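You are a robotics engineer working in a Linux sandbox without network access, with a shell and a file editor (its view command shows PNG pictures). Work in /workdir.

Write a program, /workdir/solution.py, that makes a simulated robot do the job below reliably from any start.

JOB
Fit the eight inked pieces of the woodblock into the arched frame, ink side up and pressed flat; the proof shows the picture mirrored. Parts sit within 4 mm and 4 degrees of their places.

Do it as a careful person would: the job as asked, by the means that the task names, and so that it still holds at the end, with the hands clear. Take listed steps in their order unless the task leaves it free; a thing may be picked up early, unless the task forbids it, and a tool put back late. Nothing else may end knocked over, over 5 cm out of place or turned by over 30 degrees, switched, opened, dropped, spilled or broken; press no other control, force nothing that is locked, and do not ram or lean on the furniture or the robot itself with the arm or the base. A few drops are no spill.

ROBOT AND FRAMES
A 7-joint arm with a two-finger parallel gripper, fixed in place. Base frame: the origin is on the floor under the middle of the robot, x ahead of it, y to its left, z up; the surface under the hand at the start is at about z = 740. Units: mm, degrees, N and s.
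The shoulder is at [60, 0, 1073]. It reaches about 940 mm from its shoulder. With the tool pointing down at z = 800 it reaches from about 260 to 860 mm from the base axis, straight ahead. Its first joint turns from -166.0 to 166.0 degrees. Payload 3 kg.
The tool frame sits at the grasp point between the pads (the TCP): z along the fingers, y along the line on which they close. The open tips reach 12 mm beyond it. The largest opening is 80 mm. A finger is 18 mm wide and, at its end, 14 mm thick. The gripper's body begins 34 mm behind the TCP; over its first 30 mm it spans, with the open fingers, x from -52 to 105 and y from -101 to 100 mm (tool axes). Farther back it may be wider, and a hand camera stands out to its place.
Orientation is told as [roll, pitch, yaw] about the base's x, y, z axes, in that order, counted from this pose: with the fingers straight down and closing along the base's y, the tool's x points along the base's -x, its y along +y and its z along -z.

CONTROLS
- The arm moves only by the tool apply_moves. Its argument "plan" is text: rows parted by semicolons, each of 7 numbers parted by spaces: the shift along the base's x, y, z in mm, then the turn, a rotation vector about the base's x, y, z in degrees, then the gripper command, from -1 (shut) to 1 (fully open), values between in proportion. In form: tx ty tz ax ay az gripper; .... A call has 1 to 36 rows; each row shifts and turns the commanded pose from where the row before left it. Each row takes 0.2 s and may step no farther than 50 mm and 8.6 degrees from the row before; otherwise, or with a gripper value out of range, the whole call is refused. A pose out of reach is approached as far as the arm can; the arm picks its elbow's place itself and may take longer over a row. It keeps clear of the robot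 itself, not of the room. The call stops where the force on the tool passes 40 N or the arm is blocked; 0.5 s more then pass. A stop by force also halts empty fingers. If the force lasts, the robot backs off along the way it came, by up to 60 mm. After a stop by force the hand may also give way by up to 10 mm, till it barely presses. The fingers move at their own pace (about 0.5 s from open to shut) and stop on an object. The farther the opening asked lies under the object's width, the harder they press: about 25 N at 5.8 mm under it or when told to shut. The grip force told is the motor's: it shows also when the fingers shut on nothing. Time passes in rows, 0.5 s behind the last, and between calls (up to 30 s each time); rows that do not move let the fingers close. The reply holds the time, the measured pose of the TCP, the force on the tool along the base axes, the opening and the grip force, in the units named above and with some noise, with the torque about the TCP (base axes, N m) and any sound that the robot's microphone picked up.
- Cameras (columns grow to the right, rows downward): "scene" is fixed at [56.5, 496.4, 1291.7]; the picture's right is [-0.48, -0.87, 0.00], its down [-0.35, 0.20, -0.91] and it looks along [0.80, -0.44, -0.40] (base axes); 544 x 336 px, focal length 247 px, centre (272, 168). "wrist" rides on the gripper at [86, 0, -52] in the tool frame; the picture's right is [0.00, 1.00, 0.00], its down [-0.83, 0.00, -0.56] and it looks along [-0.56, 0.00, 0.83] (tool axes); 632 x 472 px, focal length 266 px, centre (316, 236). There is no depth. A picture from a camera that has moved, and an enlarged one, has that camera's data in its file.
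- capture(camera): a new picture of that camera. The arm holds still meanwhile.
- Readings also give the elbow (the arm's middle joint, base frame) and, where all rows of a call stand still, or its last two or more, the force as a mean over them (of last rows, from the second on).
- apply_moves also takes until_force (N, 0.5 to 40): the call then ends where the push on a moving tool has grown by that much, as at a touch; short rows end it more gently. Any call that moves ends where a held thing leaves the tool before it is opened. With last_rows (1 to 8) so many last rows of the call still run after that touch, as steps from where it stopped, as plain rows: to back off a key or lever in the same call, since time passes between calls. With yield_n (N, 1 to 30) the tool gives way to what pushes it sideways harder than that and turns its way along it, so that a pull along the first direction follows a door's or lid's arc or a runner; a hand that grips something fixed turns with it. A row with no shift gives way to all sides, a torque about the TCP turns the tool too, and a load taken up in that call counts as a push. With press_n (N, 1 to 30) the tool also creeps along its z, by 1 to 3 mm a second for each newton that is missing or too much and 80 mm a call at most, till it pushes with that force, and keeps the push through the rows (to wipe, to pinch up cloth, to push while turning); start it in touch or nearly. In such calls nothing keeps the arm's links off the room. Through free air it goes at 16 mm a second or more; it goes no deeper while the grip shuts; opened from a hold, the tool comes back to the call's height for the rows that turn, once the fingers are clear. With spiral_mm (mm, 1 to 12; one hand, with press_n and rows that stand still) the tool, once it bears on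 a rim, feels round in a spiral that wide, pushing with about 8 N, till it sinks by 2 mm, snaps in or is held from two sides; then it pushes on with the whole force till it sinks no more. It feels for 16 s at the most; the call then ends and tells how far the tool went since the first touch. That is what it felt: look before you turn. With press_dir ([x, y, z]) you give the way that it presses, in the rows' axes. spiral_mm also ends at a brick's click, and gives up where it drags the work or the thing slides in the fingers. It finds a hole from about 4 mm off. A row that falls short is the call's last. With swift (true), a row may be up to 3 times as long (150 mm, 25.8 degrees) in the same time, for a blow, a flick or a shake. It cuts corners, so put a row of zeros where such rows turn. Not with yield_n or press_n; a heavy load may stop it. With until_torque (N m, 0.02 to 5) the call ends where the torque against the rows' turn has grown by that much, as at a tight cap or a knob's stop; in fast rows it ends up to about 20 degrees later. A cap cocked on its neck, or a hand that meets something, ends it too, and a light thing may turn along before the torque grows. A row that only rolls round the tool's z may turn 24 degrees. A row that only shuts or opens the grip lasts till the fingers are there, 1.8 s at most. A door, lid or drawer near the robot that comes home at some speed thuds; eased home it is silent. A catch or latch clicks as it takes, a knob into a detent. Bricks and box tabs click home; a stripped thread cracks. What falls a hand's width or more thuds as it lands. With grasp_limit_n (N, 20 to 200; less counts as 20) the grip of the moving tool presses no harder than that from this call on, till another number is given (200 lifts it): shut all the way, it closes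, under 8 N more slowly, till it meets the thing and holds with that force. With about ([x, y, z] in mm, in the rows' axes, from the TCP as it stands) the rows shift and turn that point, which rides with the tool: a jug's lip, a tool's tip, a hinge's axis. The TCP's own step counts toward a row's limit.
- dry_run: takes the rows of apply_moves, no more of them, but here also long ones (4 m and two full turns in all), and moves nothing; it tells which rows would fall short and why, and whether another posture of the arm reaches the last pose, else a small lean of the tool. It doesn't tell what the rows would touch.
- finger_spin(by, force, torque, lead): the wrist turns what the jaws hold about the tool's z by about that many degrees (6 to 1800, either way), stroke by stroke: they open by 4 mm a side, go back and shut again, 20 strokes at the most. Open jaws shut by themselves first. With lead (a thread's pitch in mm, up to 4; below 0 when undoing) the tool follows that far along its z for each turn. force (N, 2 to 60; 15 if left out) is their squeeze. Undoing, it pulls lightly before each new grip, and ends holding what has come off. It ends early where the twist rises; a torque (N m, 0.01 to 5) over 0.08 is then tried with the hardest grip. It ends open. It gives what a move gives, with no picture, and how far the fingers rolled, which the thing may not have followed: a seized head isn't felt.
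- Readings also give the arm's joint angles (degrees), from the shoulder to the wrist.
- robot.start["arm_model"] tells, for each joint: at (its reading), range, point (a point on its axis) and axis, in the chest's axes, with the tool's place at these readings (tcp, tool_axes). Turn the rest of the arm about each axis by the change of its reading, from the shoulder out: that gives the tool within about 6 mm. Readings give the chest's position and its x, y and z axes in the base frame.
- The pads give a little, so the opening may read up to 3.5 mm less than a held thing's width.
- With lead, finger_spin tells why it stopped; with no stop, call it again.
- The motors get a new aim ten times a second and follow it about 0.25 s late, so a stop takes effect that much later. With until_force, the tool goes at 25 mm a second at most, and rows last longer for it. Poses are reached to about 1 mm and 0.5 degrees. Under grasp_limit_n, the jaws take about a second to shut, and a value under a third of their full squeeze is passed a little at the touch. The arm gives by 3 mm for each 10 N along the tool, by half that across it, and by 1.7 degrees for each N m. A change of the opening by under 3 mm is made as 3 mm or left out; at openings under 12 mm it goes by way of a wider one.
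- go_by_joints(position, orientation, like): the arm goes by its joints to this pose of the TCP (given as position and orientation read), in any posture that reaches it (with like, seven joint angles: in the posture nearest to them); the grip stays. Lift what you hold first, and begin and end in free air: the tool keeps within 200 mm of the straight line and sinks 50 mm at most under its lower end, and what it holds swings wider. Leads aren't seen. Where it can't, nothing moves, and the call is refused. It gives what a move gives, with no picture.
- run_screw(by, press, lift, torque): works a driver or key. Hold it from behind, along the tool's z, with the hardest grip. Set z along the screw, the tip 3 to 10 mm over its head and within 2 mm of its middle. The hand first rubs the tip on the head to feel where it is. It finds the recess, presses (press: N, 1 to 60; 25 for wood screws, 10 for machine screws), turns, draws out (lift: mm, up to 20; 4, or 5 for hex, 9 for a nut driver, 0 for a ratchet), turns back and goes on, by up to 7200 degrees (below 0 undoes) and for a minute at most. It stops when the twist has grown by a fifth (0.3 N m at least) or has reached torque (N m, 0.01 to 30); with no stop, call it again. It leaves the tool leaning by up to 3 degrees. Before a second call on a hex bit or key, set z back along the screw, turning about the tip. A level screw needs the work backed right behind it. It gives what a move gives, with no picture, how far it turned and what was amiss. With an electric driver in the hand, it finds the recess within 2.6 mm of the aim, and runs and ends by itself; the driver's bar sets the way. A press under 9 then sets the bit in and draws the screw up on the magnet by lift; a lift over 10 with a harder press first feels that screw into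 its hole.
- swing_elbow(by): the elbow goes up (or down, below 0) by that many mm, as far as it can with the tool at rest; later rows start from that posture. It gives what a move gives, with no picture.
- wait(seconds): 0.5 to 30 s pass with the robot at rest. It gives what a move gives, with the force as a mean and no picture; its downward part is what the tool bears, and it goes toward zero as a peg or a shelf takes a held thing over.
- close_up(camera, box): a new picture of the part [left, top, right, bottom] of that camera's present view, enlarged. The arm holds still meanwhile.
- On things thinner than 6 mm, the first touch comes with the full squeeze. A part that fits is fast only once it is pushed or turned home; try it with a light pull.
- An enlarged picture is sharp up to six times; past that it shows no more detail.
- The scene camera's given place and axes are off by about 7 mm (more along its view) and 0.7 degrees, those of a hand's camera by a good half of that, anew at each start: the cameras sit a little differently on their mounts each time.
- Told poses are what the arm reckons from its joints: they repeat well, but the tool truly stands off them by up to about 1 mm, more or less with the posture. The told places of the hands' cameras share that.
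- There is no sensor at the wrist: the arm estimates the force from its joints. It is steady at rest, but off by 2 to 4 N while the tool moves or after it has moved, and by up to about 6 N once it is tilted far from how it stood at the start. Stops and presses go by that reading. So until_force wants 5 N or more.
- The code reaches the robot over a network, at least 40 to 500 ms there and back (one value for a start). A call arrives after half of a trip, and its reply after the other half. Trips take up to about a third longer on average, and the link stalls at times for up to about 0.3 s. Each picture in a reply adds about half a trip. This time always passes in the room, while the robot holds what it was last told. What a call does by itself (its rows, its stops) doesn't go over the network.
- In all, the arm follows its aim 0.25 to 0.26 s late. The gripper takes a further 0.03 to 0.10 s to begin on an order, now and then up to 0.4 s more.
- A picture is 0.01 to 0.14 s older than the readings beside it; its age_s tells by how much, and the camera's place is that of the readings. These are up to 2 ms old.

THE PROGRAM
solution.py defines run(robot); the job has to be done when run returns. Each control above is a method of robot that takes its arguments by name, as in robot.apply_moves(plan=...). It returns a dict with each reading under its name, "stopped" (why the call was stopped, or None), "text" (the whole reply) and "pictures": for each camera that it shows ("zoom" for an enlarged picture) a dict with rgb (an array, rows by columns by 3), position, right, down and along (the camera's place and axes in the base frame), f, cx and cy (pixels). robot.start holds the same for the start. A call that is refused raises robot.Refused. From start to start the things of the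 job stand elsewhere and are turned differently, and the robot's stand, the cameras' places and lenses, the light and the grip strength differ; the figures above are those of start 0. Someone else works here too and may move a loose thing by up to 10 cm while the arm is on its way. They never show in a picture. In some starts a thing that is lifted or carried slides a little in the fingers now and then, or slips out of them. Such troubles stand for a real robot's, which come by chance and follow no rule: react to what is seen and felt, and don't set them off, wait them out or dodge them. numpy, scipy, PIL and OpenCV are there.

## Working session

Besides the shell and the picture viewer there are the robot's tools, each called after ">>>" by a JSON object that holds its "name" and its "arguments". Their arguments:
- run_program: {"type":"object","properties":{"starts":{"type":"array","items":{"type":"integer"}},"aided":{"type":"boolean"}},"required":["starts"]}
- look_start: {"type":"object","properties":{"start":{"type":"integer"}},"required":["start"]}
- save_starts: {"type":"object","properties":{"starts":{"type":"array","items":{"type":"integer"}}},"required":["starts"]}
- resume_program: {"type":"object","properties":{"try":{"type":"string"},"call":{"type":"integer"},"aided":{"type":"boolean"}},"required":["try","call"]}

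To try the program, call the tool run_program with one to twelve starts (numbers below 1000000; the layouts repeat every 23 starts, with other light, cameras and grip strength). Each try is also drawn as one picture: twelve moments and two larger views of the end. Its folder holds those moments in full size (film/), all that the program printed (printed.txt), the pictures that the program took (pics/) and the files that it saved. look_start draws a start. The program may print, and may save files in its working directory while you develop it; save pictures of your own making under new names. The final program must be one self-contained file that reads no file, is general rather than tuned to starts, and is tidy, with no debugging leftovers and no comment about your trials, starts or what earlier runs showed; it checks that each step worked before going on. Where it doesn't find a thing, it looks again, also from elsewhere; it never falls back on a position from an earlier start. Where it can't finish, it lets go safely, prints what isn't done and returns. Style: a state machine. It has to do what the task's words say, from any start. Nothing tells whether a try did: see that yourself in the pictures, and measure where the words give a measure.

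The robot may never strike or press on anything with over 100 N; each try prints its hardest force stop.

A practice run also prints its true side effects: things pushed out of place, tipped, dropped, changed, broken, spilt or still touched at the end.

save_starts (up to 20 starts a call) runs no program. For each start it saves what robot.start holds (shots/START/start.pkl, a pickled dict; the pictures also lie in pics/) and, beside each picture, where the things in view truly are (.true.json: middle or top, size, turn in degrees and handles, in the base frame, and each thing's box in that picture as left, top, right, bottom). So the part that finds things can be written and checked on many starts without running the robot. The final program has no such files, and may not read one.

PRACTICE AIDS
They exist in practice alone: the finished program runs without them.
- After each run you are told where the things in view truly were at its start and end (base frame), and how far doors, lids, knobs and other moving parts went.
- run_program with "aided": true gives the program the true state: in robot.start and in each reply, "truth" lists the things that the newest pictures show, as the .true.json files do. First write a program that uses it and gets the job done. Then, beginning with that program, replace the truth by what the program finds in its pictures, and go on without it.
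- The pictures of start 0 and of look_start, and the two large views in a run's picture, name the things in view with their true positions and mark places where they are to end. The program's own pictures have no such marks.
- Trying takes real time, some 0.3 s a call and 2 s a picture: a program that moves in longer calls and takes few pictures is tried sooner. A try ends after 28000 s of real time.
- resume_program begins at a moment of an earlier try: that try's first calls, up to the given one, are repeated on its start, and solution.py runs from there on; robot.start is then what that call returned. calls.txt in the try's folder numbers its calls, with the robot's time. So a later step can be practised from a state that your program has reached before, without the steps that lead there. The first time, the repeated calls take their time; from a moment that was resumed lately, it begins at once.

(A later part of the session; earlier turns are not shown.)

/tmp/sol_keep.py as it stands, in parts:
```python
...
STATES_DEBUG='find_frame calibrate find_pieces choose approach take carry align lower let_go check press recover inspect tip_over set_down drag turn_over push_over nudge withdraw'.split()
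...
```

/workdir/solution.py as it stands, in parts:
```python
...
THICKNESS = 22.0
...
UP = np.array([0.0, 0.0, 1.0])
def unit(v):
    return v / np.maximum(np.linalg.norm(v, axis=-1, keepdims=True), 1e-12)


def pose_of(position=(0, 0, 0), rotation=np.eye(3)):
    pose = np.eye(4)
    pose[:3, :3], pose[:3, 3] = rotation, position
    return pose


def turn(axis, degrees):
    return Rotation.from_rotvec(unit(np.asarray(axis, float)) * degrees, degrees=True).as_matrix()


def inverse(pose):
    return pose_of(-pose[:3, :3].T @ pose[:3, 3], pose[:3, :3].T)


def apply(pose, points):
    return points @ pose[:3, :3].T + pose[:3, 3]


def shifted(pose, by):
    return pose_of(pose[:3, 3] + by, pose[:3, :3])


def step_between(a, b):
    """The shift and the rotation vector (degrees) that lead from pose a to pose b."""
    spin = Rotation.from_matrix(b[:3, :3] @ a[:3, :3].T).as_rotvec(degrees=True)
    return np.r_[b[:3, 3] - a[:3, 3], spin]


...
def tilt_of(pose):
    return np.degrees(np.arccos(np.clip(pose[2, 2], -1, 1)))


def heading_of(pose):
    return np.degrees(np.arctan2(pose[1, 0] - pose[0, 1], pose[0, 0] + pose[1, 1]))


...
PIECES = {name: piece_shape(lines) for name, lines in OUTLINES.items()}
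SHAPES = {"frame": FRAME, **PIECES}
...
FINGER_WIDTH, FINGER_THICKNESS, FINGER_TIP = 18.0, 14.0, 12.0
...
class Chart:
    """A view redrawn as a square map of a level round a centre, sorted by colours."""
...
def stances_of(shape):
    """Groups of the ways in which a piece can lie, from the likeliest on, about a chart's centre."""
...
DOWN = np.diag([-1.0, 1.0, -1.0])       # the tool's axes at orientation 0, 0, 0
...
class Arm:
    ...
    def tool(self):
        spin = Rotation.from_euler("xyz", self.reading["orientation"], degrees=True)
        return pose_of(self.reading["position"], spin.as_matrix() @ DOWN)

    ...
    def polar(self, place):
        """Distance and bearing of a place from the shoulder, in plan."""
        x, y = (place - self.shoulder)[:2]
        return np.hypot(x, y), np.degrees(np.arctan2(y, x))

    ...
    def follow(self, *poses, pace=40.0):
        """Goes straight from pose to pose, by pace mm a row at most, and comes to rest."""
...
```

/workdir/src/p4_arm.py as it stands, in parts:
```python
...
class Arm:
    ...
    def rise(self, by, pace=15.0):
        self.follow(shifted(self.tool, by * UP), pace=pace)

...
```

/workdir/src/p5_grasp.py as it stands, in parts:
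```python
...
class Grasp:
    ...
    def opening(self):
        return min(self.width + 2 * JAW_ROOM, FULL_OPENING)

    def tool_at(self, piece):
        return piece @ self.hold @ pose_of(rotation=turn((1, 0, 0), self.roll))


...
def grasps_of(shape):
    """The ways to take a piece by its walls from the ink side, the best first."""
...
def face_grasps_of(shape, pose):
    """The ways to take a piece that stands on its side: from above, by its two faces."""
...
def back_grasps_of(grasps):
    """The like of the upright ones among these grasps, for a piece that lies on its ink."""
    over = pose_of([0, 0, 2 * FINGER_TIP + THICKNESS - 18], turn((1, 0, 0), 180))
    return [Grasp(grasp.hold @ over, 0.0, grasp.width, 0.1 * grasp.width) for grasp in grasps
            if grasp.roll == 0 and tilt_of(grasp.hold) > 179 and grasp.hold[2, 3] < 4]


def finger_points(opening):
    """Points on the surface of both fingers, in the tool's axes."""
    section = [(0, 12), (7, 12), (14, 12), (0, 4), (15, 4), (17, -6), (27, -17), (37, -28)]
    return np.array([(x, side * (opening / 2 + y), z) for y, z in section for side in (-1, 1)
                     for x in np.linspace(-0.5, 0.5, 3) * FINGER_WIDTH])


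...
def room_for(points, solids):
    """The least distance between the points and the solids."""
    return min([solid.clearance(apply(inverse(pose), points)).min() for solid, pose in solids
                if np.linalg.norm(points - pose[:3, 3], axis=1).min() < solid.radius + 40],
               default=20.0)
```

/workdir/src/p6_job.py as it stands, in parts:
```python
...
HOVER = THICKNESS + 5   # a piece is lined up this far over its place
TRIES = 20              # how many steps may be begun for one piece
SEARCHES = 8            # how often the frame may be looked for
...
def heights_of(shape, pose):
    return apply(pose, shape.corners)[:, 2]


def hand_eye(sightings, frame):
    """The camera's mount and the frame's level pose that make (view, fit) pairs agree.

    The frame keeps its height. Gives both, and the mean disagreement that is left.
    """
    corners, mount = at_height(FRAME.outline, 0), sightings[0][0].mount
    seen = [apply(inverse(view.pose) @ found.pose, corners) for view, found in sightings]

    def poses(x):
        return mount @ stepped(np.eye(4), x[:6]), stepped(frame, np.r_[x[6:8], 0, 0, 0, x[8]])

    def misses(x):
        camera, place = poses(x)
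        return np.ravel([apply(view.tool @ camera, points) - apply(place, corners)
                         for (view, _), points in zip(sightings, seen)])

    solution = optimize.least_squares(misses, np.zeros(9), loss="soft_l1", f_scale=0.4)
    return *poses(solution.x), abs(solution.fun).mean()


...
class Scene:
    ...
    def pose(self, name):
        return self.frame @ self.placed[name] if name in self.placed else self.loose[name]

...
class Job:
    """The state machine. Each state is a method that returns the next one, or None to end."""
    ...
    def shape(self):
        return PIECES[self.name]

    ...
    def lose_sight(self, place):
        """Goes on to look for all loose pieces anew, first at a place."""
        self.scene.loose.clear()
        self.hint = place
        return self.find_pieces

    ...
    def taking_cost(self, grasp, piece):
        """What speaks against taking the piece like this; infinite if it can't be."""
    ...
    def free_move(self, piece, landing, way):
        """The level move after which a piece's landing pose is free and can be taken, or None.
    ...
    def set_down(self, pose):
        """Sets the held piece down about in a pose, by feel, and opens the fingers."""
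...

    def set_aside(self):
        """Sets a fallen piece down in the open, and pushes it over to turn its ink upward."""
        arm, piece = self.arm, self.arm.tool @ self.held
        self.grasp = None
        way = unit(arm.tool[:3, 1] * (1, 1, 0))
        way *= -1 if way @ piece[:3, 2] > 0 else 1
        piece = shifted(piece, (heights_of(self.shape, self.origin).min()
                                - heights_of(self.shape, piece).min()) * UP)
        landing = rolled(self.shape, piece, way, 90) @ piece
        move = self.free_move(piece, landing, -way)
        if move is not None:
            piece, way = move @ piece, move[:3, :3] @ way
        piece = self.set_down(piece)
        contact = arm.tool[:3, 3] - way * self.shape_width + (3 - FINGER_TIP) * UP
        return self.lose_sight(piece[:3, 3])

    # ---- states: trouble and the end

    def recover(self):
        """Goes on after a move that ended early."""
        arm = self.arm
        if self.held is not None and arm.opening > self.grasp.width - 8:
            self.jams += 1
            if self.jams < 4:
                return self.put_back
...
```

```bash
cd /workdir && python - <<'E'
s=open('src/p6_job.py').read()
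old=s[s.index('    def set_aside'):s.index('    # ---- states: trouble')]
new='''    def way_over(self, piece):
        """The way along the jaws' line in which a fallen piece must tip to turn its ink upward."""
        way = unit(self.arm.tool[:3, 1] * (1, 1, 0))
        return -way if way @ piece[:3, 2] > 0 else way

    def set_aside(self):
        """Sets a fallen piece down where it has room to be pushed over."""
        piece = self.arm.tool @ self.held
        drop = heights_of(self.shape, piece).min() - heights_of(self.shape, self.origin).min()
        piece, way = shifted(piece, -drop * UP), self.way_over(piece)
        self.grasp, grasp = None, self.grasp
        move = self.free_move(piece, tipping(self.shape, piece, way)[-1] @ piece, -way)
        self.grasp = grasp
        self.origin = self.set_down(piece if move is None else move @ piece)
        return self.push_over

    def push_over(self):
        """Leads the top of the piece over its lower edge with one finger, till it falls."""
        arm, piece, width = self.arm, self.origin, self.grasp.width
        way = self.way_over(piece)
        contact = arm.tool[:3, 3] - way * width / 2 + (3 - FINGER_TIP) * UP
        start = shifted(arm.tool, way * (arm.opening - width) / 2 + 3 * UP)
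        path = []
        for move in tipping(self.shape, piece, way):
            path.append(shifted(start, apply(move, contact) - contact + way * len(path) / 2))
            if (apply(move @ piece, -THICKNESS / 2 * UP) - piece[:3, 3]) @ way > width + 8:
                break
        arm.follow(*path, pace=4)
        arm.rise(40)
        return self.lose_sight(arm.tool[:3, 3])

'''
s=s.replace(old,new)
s=s.replace('''def hand_eye(''','''def tipping(shape, pose, way):
    """The moves that tip a piece along a way over its lower edge, by 0 to 90 degrees."""
    corners = apply(pose, shape.corners)
    edge = pose[:3, 3] + way * ((corners - pose[:3, 3]) @ way).max()
    edge[2] = corners[:, 2].min()
    return [pose_of(edge, turn(np.cross(UP, way), angle)) @ pose_of(-edge)
            for angle in range(0, 91, 9)]


def hand_eye(''')
s=s.replace('''            if (apply(move @ piece, -THICKNESS / 2 * UP) - piece[:3, 3]) @ way > width + 8:
''','''            if (apply(move, middle) - middle) @ way > width / 2 + 5:
''')
s=s.replace('''        way = self.way_over(piece)
        contact''','''        way, middle = self.way_over(piece), apply(piece, -THICKNESS / 2 * UP)
        contact''')
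s=s.replace('''TRIES = 20 ''','''FALLEN = 45.0           # a piece that leans more than this is not taken by its walls
TRIES = 20 ''')
open('src/p6_job.py','w').write(s)
E
cat > src/z_debug.py <<'E'


# ---- practice only
import pickle as _pk, time as _time
_LOG=[]; _VIEWS=[]; _TRUTH={}; _EV=[]
def _say(*a): print(*a, flush=True)
def _f(v): return np.array2string(np.asarray(v,float),precision=2,suppress_small=True,separator=',',max_line_width=200).replace(' ','')
class _Spy:
    def __init__(s,r): s._r=r; s.start=r.start; s.Refused=r.Refused
    def __getattr__(s,k):
        fn=getattr(s._r,k)
        def call(**kw):
            rep=fn(**kw)
            for t in rep.get('truth',None) or []: _TRUTH[t['name']]=t
            if k=='apply_moves':
                rows=np.array([[float(v) for v in r.split()] for r in kw['plan'].split(';')])
                _LOG.append(('move',rows,{a:b for a,b in kw.items() if a!='plan'},{a:b for a,b in rep.items() if a not in('pictures','truth')},len(_VIEWS)))
                snd=[l for l in rep['text'].split('\n') if 'sound' in l or 'heard' in l]
                if rep['stopped'] or len(kw)>1 or snd:
                    _say('     mv',len(rows),_f(rows[:,:3].sum(0)),{a:b for a,b in kw.items() if a!='plan'},'->',rep['position'],'F',rep['contact_force'],'w',rep['gripper_width'],(rep['stopped'] or '')[:70],snd or '')
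            return rep
        return call
_View=View
class View(_View):
    def __init__(s,picture,tool,mount,opening):
        super().__init__(picture,tool,mount,opening); s.n=len(_VIEWS)
        _VIEWS.append(dict(jpg=cv2.imencode('.png',np.asarray(picture['rgb']))[1],pic={k:v for k,v in picture.items() if k!='rgb'},tool=tool,mount=mount,opening=opening,truth=dict(_TRUTH),fits=[],state=None,recs=[],ink={}))
_fit=fit
def _name(sh): return [n for n,s in SHAPES.items() if s is sh][0]
def fit(parts,pose,view,give,slack,solids=(),**prior):
    r=_fit(parts,pose,view,give,slack,solids,**prior)
    _VIEWS[view.n]['fits'].append(dict(parts=[(_name(s),p) for s,p in parts],init=pose,pose=r.pose,match=r.match,seen=r.seen,give=give,slack=slack,solids=[(_name(s),p) for s,p in solids],mount=view.mount,prior=prior))
    return r
_rec=recognise
def recognise(name,view,near,spread,solids=(),parts=None):
    r=_rec(name,view,near,spread,solids,parts)
    _VIEWS[view.n]['recs'].append(dict(name=name,near=near,spread=spread,solids=[(_name(s),p) for s,p in solids],pose=r))
    return r
_ink=Chart.ink_share
def _ink2(self,name,pose):
    r=_ink(self,name,pose); _VIEWS[self.view.n]['ink'][name]=r; return r
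Chart.ink_share=_ink2
_NORMAL={'find_frame':'feel_floor','feel_floor':'calibrate','calibrate':'find_pieces','approach':'close_in approach','close_in':'take','take':'carry','carry':'align','align':'align lower','lower':'let_go','let_go':'check','check':'choose','press':'choose','find_pieces':'choose check','choose':'approach press check None'}
def _wrap(name):
    fn=getattr(Job,name)
    def state(self,*a,**k):
        n=len(_VIEWS); sc=self.scene
        try: nxt=fn(self,*a,**k)
        except Interrupted as e:
            _say(name,self.name,'INTERRUPTED',e); _EV.append('%s:%s!%s'%(name,(self.name or '')[:4],'slip' if 'left the tool' in str(e) else 'stop')); raise
        info=''; nn=getattr(nxt,'__name__','None')
        if nn not in _NORMAL.get(name,'').split(): _EV.append('%s:%s>%s'%(name,(self.name or '')[:4],nn))
        for i in range(n,len(_VIEWS)):
            best={}; _VIEWS[i]['state']=(name,self.name)
            for f in _VIEWS[i]['fits']:
                if f['match']>=best.get(f['parts'][0][0],{'match':-1})['match']: best[f['parts'][0][0]]=f
            info+=' #%d'%i+''.join('(%s %.2f/%.2f%s)'%(k[:4],f['match'],f['seen'],' i%.2f'%_VIEWS[i]['ink'][k] if k in _VIEWS[i]['ink'] else '') for k,f in best.items())
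        if name=='align' and self.held is not None: info+=' err '+_f(step_between(_VIEWS[-1]['tool']@self.held,shifted(self.home,HOVER*UP)))+' fr '+_f([*sc.frame[:2,3],heading_of(sc.frame)])
        if name=='carry' and self.held is not None: info+=' inhand '+_f(step_between(inverse(self.grasp.hold),self.held))+' w %.1f'%self.arm.opening
        if name=='approach' and self.name in sc.loose:
            g=self.grasp; P=sc.loose[self.name]
            info+=' piece %s tilt %.0f r %.0f'%(_f(P[:3,3]),tilt_of(P),self.arm.polar(P[:3,3])[0])
            if g is not None: info+=' grasp %s hd %.0f lean %.0f roll %.0f w %.0f c %.1f'%(_f(g.hold[:3,3]),heading_of(g.hold[:3,:3]@DOWN),tilt_of(g.hold[:3,:3]@DOWN),g.roll,g.width,g.cost+self.taking_cost(g,P))
        if name=='check': info+=' fr '+_f([*sc.frame[:2,3],heading_of(sc.frame)])+' off '+' '.join('%s%s'%(k[:2],_f(np.round(step_between(PIECES[k].home,p),1)[[0,1,5] if tilt_of(p)<.1 else slice(6)])) for k,p in sc.placed.items())
        if name in('calibrate','feel_floor','find_frame'): info+=' frame '+_f(sc.frame[:3,3])+' mount '+_f(self.arm.mount[:3,3])
        if name!='choose' or nn not in('approach','press'): _say('[%.0f] %s %s -> %s%s'%(self.arm.reading['time_s'],name,self.name,nn,info))
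        return nxt
    state.__name__=name
    setattr(Job,name,state)
for _n in [n for n,f in list(vars(Job).items()) if callable(f) and n in STATES_DEBUG]: _wrap(_n)
def _main(job): job.run()
def run(robot):
    import sys, io
    out=sys.stdout; sys.stdout=open('trace.txt','w'); t=_time.time()
    try:
        job=Job(_Spy(robot)); _main(job)
    except Exception:
        import traceback; traceback.print_exc(file=sys.stdout); traceback.print_exc(file=out)
    finally:
        _say('EVENTS',' '.join(_EV))
        sys.stdout.close(); sys.stdout=out
        _pk.dump((_LOG,_VIEWS),open('log.pkl','wb'))
    print('seated',sum(map(job.scene.seated,PIECES)),'pics',len(_VIEWS),'real %.0f'%(_time.time()-t),' '.join(_EV[:14]))
E
cat > build.py <<'E'
import glob,sys
src=''.join(open(f).read().rstrip('\n')+'\n\n\n' for f in sorted(glob.glob('/workdir/src/p[1-9]_*.py'))).rstrip('\n')+'\n'
if 'final' not in sys.argv:
    src+="STATES_DEBUG='find_frame feel_floor calibrate find_pieces choose approach close_in take carry align lower let_go check press recover nudge drag put_back set_aside push_over turn_over'.split()\n"+open('/workdir/src/z_debug.py').read()
    for a in sys.argv[1:]: src+='\n'+open(a).read()
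open('/workdir/solution.py','w').write(src); compile(src,'s','exec'); print(len(src.splitlines()),'lines')
E
python build.py; python -m pyflakes solution.py 2>/dev/null | head; cat > t22.py <<'E'
from dev import *
# geometry sanity of the fallen grasps
for n in ('street','tree','sun'):
    sh=PIECES[n]
    for st in stances_of(sh)[2][:3]:
        for lean in (0,25):
            P=pose_of([500,0,760],turn(UP,30))@st
            if tilt_of(P)<135:
                P=pose_of(P[:3,3],turn(np.cross(P[:3,2],UP),lean)@P[:3,:3])
                G=face_grasps_of(sh,P)
            else: G=back_grasps_of(grasps_of(sh))
            for g in sorted(G,key=lambda g:g.cost)[:2]:
                T=g.tool_at(P); print(n,round(tilt_of(P)),len(G),'toolz',T[:3,2],'det %.1f'%np.linalg.det(T),'tips below top %.1f'%(heights_of(sh,P).max()-T[2,3]+12),'w %.0f'%g.width,'room %.1f'%room_for(apply(T,finger_points(g.opening)),[(sh,P)]))
E
python t22.py
```

```text
1589 lines
street 180 16 toolz [ 0.  0. -1.] det 1.0 tips below top 9.0 w 20 room 6.0
street 180 16 toolz [ 0. -0. -1.] det 1.0 tips below top 9.0 w 20 room 6.0
street 180 16 toolz [ 0.  0. -1.] det 1.0 tips below top 9.0 w 20 room 6.0
street 180 16 toolz [ 0. -0. -1.] det 1.0 tips below top 9.0 w 20 room 6.0
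street 90 6 toolz [ 0.  0. -1.] det 1.0 tips below top 14.6 w 22 room 6.0
street 90 6 toolz [ 0.  0. -1.] det 1.0 tips below top 14.6 w 22 room 6.0
street 65 6 toolz [ 0. -0. -1.] det 1.0 tips below top 19.0 w 22 room -0.7
street 65 6 toolz [ 0. -0. -1.] det 1.0 tips below top 19.0 w 22 room -0.7
street 90 6 toolz [ 0.  0. -1.] det 1.0 tips below top 9.0 w 22 room 6.0
street 90 6 toolz [ 0.  0. -1.] det 1.0 tips below top 9.0 w 22 room 6.0
street 65 6 toolz [ 0. -0. -1.] det 1.0 tips below top 13.9 w 22 room -0.7
street 65 6 toolz [ 0. -0. -1.] det 1.0 tips below top 13.9 w 22 room -0.7
tree 180 22 toolz [ 0. -0. -1.] det 1.0 tips below top 9.0 w 53 room 6.0
tree 180 22 toolz [-0. -0. -1.] det 1.0 tips below top 9.0 w 53 room 6.0
tree 180 22 toolz [ 0. -0. -1.] det 1.0 tips below top 9.0 w 53 room 6.0
tree 180 22 toolz [-0. -0. -1.] det 1.0 tips below top 9.0 w 53 room 6.0
tree 90 6 toolz [ 0.  0. -1.] det 1.0 tips below top 9.0 w 22 room 6.0
tree 90 6 toolz [ 0.  0. -1.] det 1.0 tips below top 9.0 w 22 room 6.0
tree 65 6 toolz [ 0. -0. -1.] det 1.0 tips below top 13.9 w 22 room -0.7
tree 65 6 toolz [ 0. -0. -1.] det 1.0 tips below top 13.9 w 22 room -0.7
tree 90 6 toolz [ 0.  0. -1.] det 1.0 tips below top 9.0 w 22 room 6.0
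tree 90 6 toolz [ 0.  0. -1.] det 1.0 tips below top 9.0 w 22 room 6.0
tree 65 6 toolz [ 0. -0. -1.] det 1.0 tips below top 13.9 w 22 room -0.7
tree 65 6 toolz [ 0. -0. -1.] det 1.0 tips below top 13.9 w 22 room -0.7
sun 180 40 toolz [ 0. -0. -1.] det 1.0 tips below top 9.0 w 39 room 5.5
sun 180 40 toolz [-0. -0. -1.] det 1.0 tips below top 9.0 w 39 room 5.5
sun 180 40 toolz [ 0. -0. -1.] det 1.0 tips below top 9.0 w 39 room 5.5
sun 180 40 toolz [-0. -0. -1.] det 1.0 tips below top 9.0 w 39 room 5.5
sun 90 6 toolz [ 0.  0. -1.] det 1.0 tips below top 9.0 w 22 room 6.0
sun 90 6 toolz [ 0.  0. -1.] det 1.0 tips below top 9.0 w 22 room 6.0
sun 65 6 toolz [ 0. -0. -1.] det 1.0 tips below top 13.9 w 22 room -0.7
sun 65 6 toolz [ 0. -0. -1.] det 1.0 tips below top 13.9 w 22 room -0.7
sun 90 6 toolz [ 0.  0. -1.] det 1.0 tips below top 12.3 w 22 room 6.0
sun 90 6 toolz [ 0.  0. -1.] det 1.0 tips below top 12.3 w 22 room 6.0
sun 65 6 toolz [ 0. -0. -1.] det 1.0 tips below top 16.9 w 22 room -0.7
sun 65 6 toolz [ 0. -0. -1.] det 1.0 tips below top 16.9 w 22 room -0.7
```

```bash
cd /workdir && sed -i 's/return min(self.width + 2 \* JAW_ROOM, FULL_OPENING)/return min(self.width + 2 * JAW_ROOM + 0.3 * abs(self.roll), FULL_OPENING)/' src/p5_grasp.py && python build.py
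```

```text
1589 lines
```

>>> {"name": "run_program", "arguments": {"starts": [0,1,4,5,7,11,13,16,17,18,19,21], "aided": true}}

```text
start 0: the program ran to its end; ended at 1432 s after 694 calls; force stops 0; side effects: none; picture: runs/011_start0/film.png
truly, at the start (base frame, mm): arched block frame middle [599.0, -46.0, 762.0], turned 8.0 degrees; street piece middle [541.0, 292.0, 763.0], turned -88.0 degrees; gabled house piece middle [619.0, 237.0, 763.0], turned -23.0 degrees; stepped house piece middle [629.0, -346.0, 763.0], turned 125.0 degrees; low house piece middle [649.0, 119.0, 763.0], turned 170.0 degrees; tree piece middle [509.0, -297.0, 760.0], turned 167.0 degrees; sun piece middle [787.0, -404.0, 763.0], turned -53.0 degrees; day sky piece middle [762.0, 205.0, 763.0], turned 118.0 degrees; evening sky piece middle [804.0, 25.0, 763.0], turned 55.0 degrees
truly, at the end (base frame, mm): arched block frame middle [596.0, -34.0, 762.0], turned 6.0 degrees; street piece middle [602.0, -89.0, 772.0], turned 6.0 degrees; gabled house piece middle [523.0, -52.0, 771.0], turned 6.0 degrees; stepped house piece middle [570.0, -45.0, 772.0], turned 6.0 degrees; low house piece middle [619.0, -50.0, 772.0], turned 6.0 degrees; tree piece middle [670.0, -33.0, 773.0], turned 6.0 degrees; sun piece middle [614.0, -5.0, 772.0], turned 6.0 degrees; day sky piece middle [553.0, 2.0, 771.0], turned 6.0 degrees; evening sky piece middle [652.0, 14.0, 772.0], turned 6.0 degrees; inking board middle [675.0, -50.0, 746.0], turned -90.0 degrees; yellow t-shirt middle [998.0, -180.0, 762.0], its own corners (two of the hem, then the upper outer ends) [[1049.0, -157.0, 743.0], [994.0, -186.0, 742.0], [966.0, -118.0, 741.0], [1042.0, -295.0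, 741.0]], the middle of its top edge [953.0, -215.0, 742.0], 22% lying open
seated 7 pics 200 real 1796 lower:stre>align close_in:step>approach press:low >check press:stre>check choose:low >nudge nudge:low >check press:stre>check close_in:stre>approach take:stre>find_pieces choose:stre>find_pieces press:tree>check choose:tree>nudge nudge:tree>check choose:tree>nudge

start 1: the program ran to its end; ended at 424 s after 231 calls; force stops 0; side effects: none; picture: runs/011_start1/film.png
truly, at the start (base frame, mm): arched block frame middle [618.0, -100.0, 762.0], turned -90.0 degrees; street piece middle [503.0, 149.0, 761.0], turned 39.0 degrees; gabled house piece middle [634.0, 291.0, 760.0], turned -53.0 degrees; stepped house piece middle [498.0, -416.0, 759.0], turned 68.0 degrees; low house piece middle [644.0, 76.0, 763.0], turned -40.0 degrees; tree piece middle [480.0, -294.0, 751.0], turned 172.0 degrees; sun piece middle [552.0, -500.0, 758.0], turned -5.0 degrees; day sky piece middle [788.0, 133.0, 763.0], turned 44.0 degrees; evening sky piece middle [686.0, -301.0, 763.0], turned 16.0 degrees; inking board middle [675.0, -100.0, 746.0], turned -90.0 degrees
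truly, at the end (base frame, mm): arched block frame middle [618.0, -100.0, 762.0], turned -90.0 degrees; street piece middle [562.0, -100.0, 772.0], turned -90.0 degrees; gabled house piece middle [606.0, -24.0, 772.0], turned -90.0 degrees; stepped house piece middle [608.0, -71.0, 772.0], turned -90.0 degrees; low house piece middle [598.0, -120.0, 772.0], turned -90.0 degrees; tree piece middle [610.0, -174.0, 772.0], turned -90.0 degrees; sun piece middle [643.0, -120.0, 772.0], turned -90.0 degrees; day sky piece middle [657.0, -60.0, 772.0], turned -90.0 degrees; evening sky piece middle [660.0, -160.0, 772.0], turned -90.0 degrees; inking board middle [675.0, -100.0, 746.0], turned -90.0 degrees; yellow t-shirt middle [998.0, -230.0, 762.0], its own corners (two of the hem, then the upper outer ends) [[1049.0, -207.0, 743.0], [994.0, -236.0, 742.0], [966.0, -168.0, 741.0], [1042.0, -345.0, 741.0]], the middle of its top edge [953.0, -265.0, 742.0], 22% lying open; woodcut proof middle [982.0, 152.0, 860.0], turned -92.0 degrees
seated 8 pics 63 real 545

start 4: the program ran to its end; ended at 818 s after 476 calls; force stops 0; side effects: none; picture: runs/011_start4/film.png
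truly, at the start (base frame, mm): arched block frame middle [587.0, -101.0, 762.0], turned 73.0 degrees; street piece middle [471.0, 179.0, 759.0], turned 174.0 degrees; gabled house piece middle [616.0, 204.0, 763.0], turned -5.0 degrees; stepped house piece middle [678.0, -509.0, 757.0], turned -101.0 degrees; low house piece middle [744.0, -156.0, 763.0], turned 0.0 degrees; tree piece middle [483.0, -349.0, 751.0], turned 167.0 degrees; sun piece middle [554.0, -487.0, 761.0], turned -97.0 degrees; day sky piece middle [741.0, 150.0, 763.0], turned 82.0 degrees; evening sky piece middle [668.0, -309.0, 763.0], turned 94.0 degrees
truly, at the end (base frame, mm): arched block frame middle [588.0, -101.0, 762.0], turned 73.0 degrees; street piece middle [643.0, -117.0, 772.0], turned 73.0 degrees; gabled house piece middle [578.0, -177.0, 772.0], turned 73.0 degrees; stepped house piece middle [589.0, -132.0, 772.0], turned 73.0 degrees; low house piece middle [613.0, -88.0, 772.0], turned 73.0 degrees; tree piece middle [617.0, -33.0, 772.0], turned 73.0 degrees; sun piece middle [569.0, -74.0, 772.0], turned 73.0 degrees; day sky piece middle [539.0, -129.0, 772.0], turned 73.0 degrees; evening sky piece middle [566.0, -31.0, 772.0], turned 73.0 degrees; inking board middle [676.0, -100.0, 746.0], turned -90.0 degrees; woodcut proof middle [959.0, 134.0, 860.0], turned -84.0 degrees; yellow t-shirt middle [998.0, -230.0, 762.0], its own corners (two of the hem, then the upper outer ends) [[1049.0, -207.0, 743.0], [994.0, -236.0, 742.0], [966.0, -168.0, 741.0], [1042.0, -345.0, 741.0]], the middle of its top edge [953.0, -265.0, 742.0], 22% lying open
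seated 7 pics 105 real 1065 carry:tree!slip recover:tree>find_pieces close_in:stre>approach take:even!slip recover:even>find_pieces press:stre>check press:stre>check press:stre>check press:stre>check

start 5: the program ran to its end; ended at 892 s after 449 calls; force stops 0; side effects: none; picture: runs/011_start5/film.png
truly, at the start (base frame, mm): arched block frame middle [627.0, -48.0, 762.0], turned -90.0 degrees; street piece middle [498.0, 205.0, 753.0], turned 88.0 degrees; gabled house piece middle [663.0, 356.0, 758.0], turned 27.0 degrees; stepped house piece middle [784.0, -333.0, 763.0], turned 148.0 degrees; low house piece middle [800.0, 21.0, 763.0], turned -85.0 degrees; tree piece middle [464.0, -233.0, 751.0], turned -160.0 degrees; sun piece middle [584.0, -413.0, 763.0], turned 143.0 degrees; day sky piece middle [780.0, 188.0, 763.0], turned 180.0 degrees; evening sky piece middle [821.0, -119.0, 763.0], turned 140.0 degrees
truly, at the end (base frame, mm): arched block frame middle [627.0, -48.0, 762.0], turned -90.0 degrees; street piece middle [571.0, -47.0, 772.0], turned -90.0 degrees; gabled house piece middle [616.0, 28.0, 772.0], turned -91.0 degrees; stepped house piece middle [617.0, -19.0, 772.0], turned -90.0 degrees; low house piece middle [607.0, -67.0, 772.0], turned -91.0 degrees; tree piece middle [618.0, -121.0, 772.0], turned -90.0 degrees; sun piece middle [653.0, -69.0, 772.0], turned -92.0 degrees; day sky piece middle [667.0, -8.0, 772.0], turned -91.0 degrees; evening sky piece middle [668.0, -109.0, 772.0], turned -91.0 degrees; inking board middle [684.0, -48.0, 746.0], turned -90.0 degrees; yellow t-shirt middle [998.0, -180.0, 762.0], its own corners (two of the hem, then the upper outer ends)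 [[1049.0, -157.0, 743.0], [994.0, -186.0, 742.0], [966.0, -118.0, 741.0], [1042.0, -295.0, 741.0]], the middle of its top edge [953.0, -215.0, 742.0], 22% lying open; woodcut proof middle [1005.0, 179.0, 860.0], turned -77.0 degrees
seated 8 pics 181 real 1135 take:stre>set_aside set_aside:stre>push_over push_over:stre>find_pieces take:stre>set_aside set_aside:stre>push_over push_over:stre>find_pieces carry:gabl!slip recover:gabl>find_pieces carry:gabl!slip recover:gabl>find_pieces lower:gabl>align align:gabl>put_back put_back:gabl>find_pieces press:stre>check

start 7: the program ran to its end; ended at 491 s after 264 calls; force stops 0; side effects: none; picture: runs/011_start7/film.png
truly, at the start (base frame, mm): arched block frame middle [628.0, -175.0, 762.0], turned -90.0 degrees; street piece middle [501.0, 395.0, 751.0], turned -96.0 degrees; gabled house piece middle [629.0, 423.0, 763.0], turned 58.0 degrees; stepped house piece middle [810.0, -194.0, 763.0], turned -124.0 degrees; low house piece middle [791.0, 43.0, 763.0], turned 4.0 degrees; tree piece middle [460.0, -107.0, 751.0], turned 104.0 degrees; sun piece middle [796.0, -292.0, 763.0], turned 50.0 degrees; day sky piece middle [741.0, 300.0, 763.0], turned 82.0 degrees; evening sky piece middle [817.0, 132.0, 763.0], turned 9.0 degrees; inking board middle [675.0, 50.0, 746.0], turned -90.0 degrees
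truly, at the end (base frame, mm): arched block frame middle [628.0, -175.0, 762.0], turned -90.0 degrees; street piece middle [572.0, -176.0, 772.0], turned -90.0 degrees; gabled house piece middle [616.0, -99.0, 772.0], turned -90.0 degrees; stepped house piece middle [617.0, -146.0, 772.0], turned -90.0 degrees; low house piece middle [609.0, -195.0, 772.0], turned -90.0 degrees; tree piece middle [619.0, -248.0, 772.0], turned -90.0 degrees; sun piece middle [654.0, -194.0, 772.0], turned -90.0 degrees; day sky piece middle [667.0, -134.0, 772.0], turned -90.0 degrees; evening sky piece middle [670.0, -234.0, 772.0], turned -90.0 degrees; inking board middle [675.0, 50.0, 746.0], turned -90.0 degrees; yellow t-shirt middle [998.0, -80.0, 762.0], its own corners (two of the hem, then the upper outer ends) [[1049.0, -57.0, 743.0], [994.0, -86.0, 742.0], [966.0, -18.0, 741.0], [1042.0, -195.0, 741.0]], the middle of its top edge [953.0, -115.0, 742.0], 22% lying open; folded teal t-shirt middle [1003.0, -423.0, 792.0], turned 90.0 degrees
seated 8 pics 75 real 654

start 11: the program ran to its end; ended at 580 s after 295 calls; force stops 0; side effects: none; picture: runs/011_start11/film.png
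truly, at the start (base frame, mm): arched block frame middle [622.0, 96.0, 762.0], turned 175.0 degrees; street piece middle [481.0, 340.0, 751.0], turned 79.0 degrees; gabled house piece middle [601.0, 308.0, 763.0], turned 38.0 degrees; stepped house piece middle [683.0, -303.0, 763.0], turned 114.0 degrees; low house piece middle [841.0, 223.0, 759.0], turned 1.0 degrees; tree piece middle [515.0, -82.0, 762.0], turned -93.0 degrees; sun piece middle [497.0, -266.0, 758.0], turned -56.0 degrees; day sky piece middle [741.0, 300.0, 763.0], turned 82.0 degrees; evening sky piece middle [822.0, 35.0, 763.0], turned -88.0 degrees; inking board middle [675.0, 50.0, 746.0], turned -90.0 degrees
truly, at the end (base frame, mm): arched block frame middle [622.0, 96.0, 762.0], turned 175.0 degrees; street piece middle [627.0, 152.0, 772.0], turned 175.0 degrees; gabled house piece middle [699.0, 102.0, 772.0], turned 175.0 degrees; stepped house piece middle [652.0, 104.0, 772.0], turned 175.0 degrees; low house piece middle [604.0, 118.0, 772.0], turned 175.0 degrees; tree piece middle [550.0, 111.0, 772.0], turned 175.0 degrees; sun piece middle [600.0, 73.0, 772.0], turned 175.0 degrees; day sky piece middle [659.0, 54.0, 772.0], turned 175.0 degrees; evening sky piece middle [559.0, 62.0, 772.0], turned 175.0 degrees; inking board middle [675.0, 50.0, 746.0], turned -90.0 degrees; woodcut proof middle [1023.0, 266.0, 860.0], turned -86.0 degrees; yellow t-shirt middle [998.0, -80.0, 762.0], its own corners (two of the hem, then the upper outer ends) [[1049.0, -57.0, 743.0], [994.0, -86.0, 742.0], [966.0, -18.0, 741.0], [1042.0, -195.0, 741.0]], the middle of its top edge [953.0, -115.0, 742.0], 22% lying open
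seated 8 pics 89 real 757 take:stre>find_pieces

start 13: the program ran to its end; ended at 716 s after 365 calls; force stops 0; side effects: none; picture: runs/011_start13/film.png
truly, at the start (base frame, mm): arched block frame middle [568.0, -100.0, 762.0], turned -90.0 degrees; street piece middle [497.0, 155.0, 763.0], turned 88.0 degrees; gabled house piece middle [584.0, 292.0, 760.0], turned 161.0 degrees; stepped house piece middle [773.0, -338.0, 763.0], turned -140.0 degrees; low house piece middle [583.0, 95.0, 763.0], turned -78.0 degrees; tree piece middle [421.0, -120.0, 751.0], turned 8.0 degrees; sun piece middle [507.0, -486.0, 761.0], turned -161.0 degrees; day sky piece middle [691.0, 150.0, 763.0], turned 82.0 degrees; evening sky piece middle [728.0, -73.0, 763.0], turned -37.0 degrees
truly, at the end (base frame, mm): arched block frame middle [568.0, -100.0, 762.0], turned -90.0 degrees; street piece middle [522.0, -100.0, 772.0], turned -92.0 degrees; gabled house piece middle [578.0, -24.0, 772.0], turned -92.0 degrees; stepped house piece middle [577.0, -72.0, 772.0], turned -94.0 degrees; low house piece middle [559.0, -120.0, 772.0], turned -94.0 degrees; tree piece middle [567.0, -173.0, 772.0], turned -92.0 degrees; sun piece middle [507.0, -486.0, 761.0], turned -161.0 degrees; day sky piece middle [691.0, 150.0, 763.0], turned 82.0 degrees; evening sky piece middle [728.0, -73.0, 763.0], turned -37.0 degrees
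seated 4 pics 120 real 911 lower:step>align lower:stre>align lower:stre>align lower:stre>put_back put_back:stre>find_pieces choose:gabl>nudge nudge:gabl>check choose:step>nudge nudge:step>check choose:step>nudge nudge:step>check close_in:stre>approach choose:step>nudge nudge:step>check

start 16: the program ran to its end; ended at 489 s after 261 calls; force stops 1, the hardest at 40 N; side effects: none; picture: runs/011_start16/film.png
truly, at the start (base frame, mm): arched block frame middle [510.0, 434.0, 762.0], turned -45.0 degrees; street piece middle [205.0, 539.0, 759.0], turned 53.0 degrees; gabled house piece middle [238.0, 684.0, 763.0], turned -49.0 degrees; stepped house piece middle [834.0, 358.0, 763.0], turned -76.0 degrees; low house piece middle [538.0, 642.0, 763.0], turned 129.0 degrees; tree piece middle [501.0, 211.0, 751.0], turned 121.0 degrees; sun piece middle [695.0, 127.0, 763.0], turned -163.0 degrees; day sky piece middle [419.0, 697.0, 763.0], turned 127.0 degrees; evening sky piece middle [664.0, 566.0, 763.0], turned 38.0 degrees; inking board middle [550.0, 475.0, 746.0], turned -45.0 degrees
truly, at the end (base frame, mm): arched block frame middle [510.0, 434.0, 762.0], turned -45.0 degrees; street piece middle [470.0, 394.0, 772.0], turned -45.0 degrees; gabled house piece middle [448.0, 479.0, 772.0], turned -45.0 degrees; stepped house piece middle [482.0, 448.0, 772.0], turned -45.0 degrees; low house piece middle [510.0, 406.0, 772.0], turned -44.0 degrees; tree piece middle [556.0, 377.0, 772.0], turned -45.0 degrees; sun piece middle [541.0, 437.0, 772.0], turned -45.0 degrees; day sky piece middle [509.0, 490.0, 772.0], turned -44.0 degrees; evening sky piece middle [581.0, 421.0, 772.0], turned -45.0 degrees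; inking board middle [550.0, 475.0, 746.0], turned -45.0 degrees; woodcut proof middle [559.0, 855.0, 860.0], turned -49.0 degrees; yellow t-shirt middle [868.0, 614.0, 762.0], its own corners (two of the hem, then the upper outer ends) [[888.0, 666.0, 743.0], [870.0, 607.0, 742.0], [802.0, 635.0, 741.0], [981.0, 564.0, 741.0]], the middle of its top edge [861.0, 557.0, 742.0], 22% lying open
seated 8 pics 83 real 629 lower:low >align

start 17: the program ran to its end; ended at 797 s after 400 calls; force stops 0; side effects: none; picture: runs/011_start17/film.png
truly, at the start (base frame, mm): arched block frame middle [627.0, 144.0, 762.0], turned -89.0 degrees; street piece middle [567.0, 477.0, 763.0], turned 87.0 degrees; gabled house piece middle [649.0, 536.0, 759.0], turned -83.0 degrees; stepped house piece middle [607.0, -241.0, 762.0], turned 9.0 degrees; low house piece middle [674.0, 344.0, 763.0], turned 145.0 degrees; tree piece middle [452.0, -51.0, 751.0], turned 48.0 degrees; sun piece middle [746.0, -266.0, 751.0], turned 74.0 degrees; day sky piece middle [792.0, 392.0, 763.0], turned 169.0 degrees; evening sky piece middle [812.0, 175.0, 763.0], turned -113.0 degrees; inking board middle [684.0, 145.0, 746.0], turned -89.0 degrees
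truly, at the end (base frame, mm): arched block frame middle [627.0, 144.0, 762.0], turned -89.0 degrees; street piece middle [570.0, 143.0, 772.0], turned -89.0 degrees; gabled house piece middle [613.0, 220.0, 772.0], turned -90.0 degrees; stepped house piece middle [616.0, 173.0, 772.0], turned -89.0 degrees; low house piece middle [607.0, 123.0, 772.0], turned -89.0 degrees; tree piece middle [619.0, 71.0, 772.0], turned -89.0 degrees; sun piece middle [652.0, 124.0, 772.0], turned -89.0 degrees; day sky piece middle [665.0, 185.0, 772.0], turned -89.0 degrees; evening sky piece middle [669.0, 85.0, 772.0], turned -88.0 degrees; inking board middle [684.0, 145.0, 746.0], turned -89.0 degrees; yellow t-shirt middle [998.0, 20.0, 762.0], its own corners (two of the hem, then the upper outer ends) [[1049.0, 43.0, 743.0], [994.0, 14.0, 742.0], [966.0, 82.0, 741.0], [1042.0, -95.0, 741.0]], the middle of its top edge [953.0, -15.0, 742.0], 22% lying open; woodcut proof middle [1002.0, 351.0, 860.0], turned -87.0 degrees
seated 8 pics 158 real 950 carry:gabl>put_back put_back:gabl>find_pieces carry:gabl>put_back put_back:gabl>find_pieces carry:gabl>put_back put_back:gabl>find_pieces carry:gabl>put_back put_back:gabl>find_pieces

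start 18: the program ran to its end; ended at 679 s after 319 calls; force stops 0; side effects: none; picture: runs/011_start18/film.png
truly, at the start (base frame, mm): arched block frame middle [618.0, -100.0, 762.0], turned -90.0 degrees; street piece middle [547.0, 155.0, 763.0], turned 88.0 degrees; gabled house piece middle [471.0, 197.0, 751.0], turned -40.0 degrees; stepped house piece middle [791.0, -462.0, 763.0], turned 15.0 degrees; low house piece middle [660.0, 90.0, 763.0], turned -107.0 degrees; tree piece middle [479.0, -335.0, 751.0], turned 9.0 degrees; sun piece middle [698.0, -429.0, 763.0], turned 83.0 degrees; day sky piece middle [782.0, 131.0, 763.0], turned -10.0 degrees; evening sky piece middle [775.0, -19.0, 763.0], turned 48.0 degrees
truly, at the end (base frame, mm): arched block frame middle [618.0, -100.0, 762.0], turned -90.0 degrees; street piece middle [562.0, -100.0, 772.0], turned -90.0 degrees; gabled house piece middle [607.0, -24.0, 772.0], turned -90.0 degrees; stepped house piece middle [608.0, -71.0, 772.0], turned -90.0 degrees; low house piece middle [598.0, -120.0, 772.0], turned -90.0 degrees; tree piece middle [610.0, -173.0, 772.0], turned -90.0 degrees; sun piece middle [644.0, -120.0, 772.0], turned -90.0 degrees; day sky piece middle [657.0, -60.0, 772.0], turned -90.0 degrees; evening sky piece middle [660.0, -160.0, 772.0], turned -90.0 degrees; inking board middle [675.0, -100.0, 746.0], turned -90.0 degrees; woodcut proof middle [977.0, 65.0, 860.0], turned -88.0 degrees; yellow t-shirt middle [998.0, -230.0, 762.0], its own corners (two of the hem, then the upper outer ends) [[1049.0, -207.0, 743.0], [994.0, -236.0, 742.0], [966.0, -168.0, 741.0], [1042.0, -345.0, 741.0]], the middle of its top edge [953.0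, -265.0, 742.0], 22% lying open
seated 7 pics 107 real 958 take:stre>find_pieces approach:stre>drag drag:stre>choose close_in:day >approach approach:day >find_pieces approach:stre>choose take:stre>find_pieces approach:stre>drag drag:stre>choose

start 19: the program ran to its end; ended at 715 s after 338 calls; force stops 0; side effects: none; picture: runs/011_start19/film.png
truly, at the start (base frame, mm): arched block frame middle [622.0, -83.0, 762.0], turned -5.0 degrees; street piece middle [538.0, 300.0, 763.0], turned -105.0 degrees; gabled house piece middle [709.0, 326.0, 763.0], turned -7.0 degrees; stepped house piece middle [790.0, -386.0, 763.0], turned 170.0 degrees; low house piece middle [810.0, 64.0, 763.0], turned -160.0 degrees; tree piece middle [465.0, -289.0, 751.0], turned -179.0 degrees; sun piece middle [691.0, -360.0, 763.0], turned 60.0 degrees; day sky piece middle [751.0, 173.0, 763.0], turned -30.0 degrees; evening sky piece middle [829.0, -206.0, 763.0], turned 130.0 degrees; inking board middle [675.0, -50.0, 746.0], turned -90.0 degrees
truly, at the end (base frame, mm): arched block frame middle [622.0, -83.0, 762.0], turned -5.0 degrees; street piece middle [618.0, -140.0, 772.0], turned -5.0 degrees; gabled house piece middle [546.0, -89.0, 772.0], turned -5.0 degrees; stepped house piece middle [593.0, -90.0, 772.0], turned -4.0 degrees; low house piece middle [642.0, -105.0, 772.0], turned -4.0 degrees; tree piece middle [695.0, -98.0, 772.0], turned -5.0 degrees; sun piece middle [645.0, -60.0, 772.0], turned -4.0 degrees; day sky piece middle [586.0, -41.0, 772.0], turned -5.0 degrees; evening sky piece middle [686.0, -48.0, 772.0], turned -5.0 degrees; inking board middle [675.0, -50.0, 746.0], turned -90.0 degrees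; yellow t-shirt middle [998.0, -180.0, 762.0], its own corners (two of the hem, then the upper outer ends) [[1049.0, -157.0, 743.0], [994.0, -186.0, 742.0], [966.0, -118.0, 741.0], [1042.0, -295.0, 741.0]], the middle of its top edge [953.0, -215.0, 742.0], 22% lying open
seated 8 pics 104 real 880 carry:step>put_back put_back:step>find_pieces take:step!slip recover:step>find_pieces press:step>check choose:step>nudge nudge:step>check choose:step>nudge nudge:step>check choose:step>nudge nudge:step>check choose:step>nudge nudge:step>check

start 21: the program ran to its end; ended at 511 s after 242 calls; force stops 2, the hardest at 40 N; side effects: none; picture: runs/011_start21/film.png
truly, at the start (base frame, mm): arched block frame middle [503.0, 448.0, 762.0], turned -46.0 degrees; street piece middle [215.0, 647.0, 763.0], turned -2.0 degrees; gabled house piece middle [304.0, 767.0, 763.0], turned -31.0 degrees; stepped house piece middle [620.0, 130.0, 757.0], turned -66.0 degrees; low house piece middle [556.0, 619.0, 763.0], turned -74.0 degrees; tree piece middle [458.0, 258.0, 751.0], turned 109.0 degrees; sun piece middle [776.0, 137.0, 751.0], turned 101.0 degrees; day sky piece middle [407.0, 691.0, 763.0], turned -118.0 degrees; evening sky piece middle [709.0, 503.0, 763.0], turned -43.0 degrees; inking board middle [545.0, 487.0, 746.0], turned -46.0 degrees
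truly, at the end (base frame, mm): arched block frame middle [503.0, 448.0, 762.0], turned -46.0 degrees; street piece middle [462.0, 409.0, 772.0], turned -46.0 degrees; gabled house piece middle [443.0, 495.0, 772.0], turned -47.0 degrees; stepped house piece middle [476.0, 462.0, 772.0], turned -47.0 degrees; low house piece middle [503.0, 419.0, 772.0], turned -46.0 degrees; tree piece middle [548.0, 389.0, 772.0], turned -46.0 degrees; sun piece middle [535.0, 450.0, 772.0], turned -47.0 degrees; day sky piece middle [504.0, 503.0, 772.0], turned -46.0 degrees; evening sky piece middle [575.0, 433.0, 772.0], turned -46.0 degrees; inking board middle [545.0, 487.0, 746.0], turned -46.0 degrees; woodcut proof middle [641.0, 844.0, 860.0], turned -31.0 degrees; yellow t-shirt middle [869.0, 614.0, 762.0], its own corners (two of the hem, then the upper outer ends) [[888.0, 666.0, 743.0], [870.0, 607.0, 742.0], [802.0, 635.0, 741.0], [981.0, 563.0, 741.0]], the middle of its top edge [861.0, 557.0, 742.0], 22% lying open
seated 8 pics 67 real 646
```

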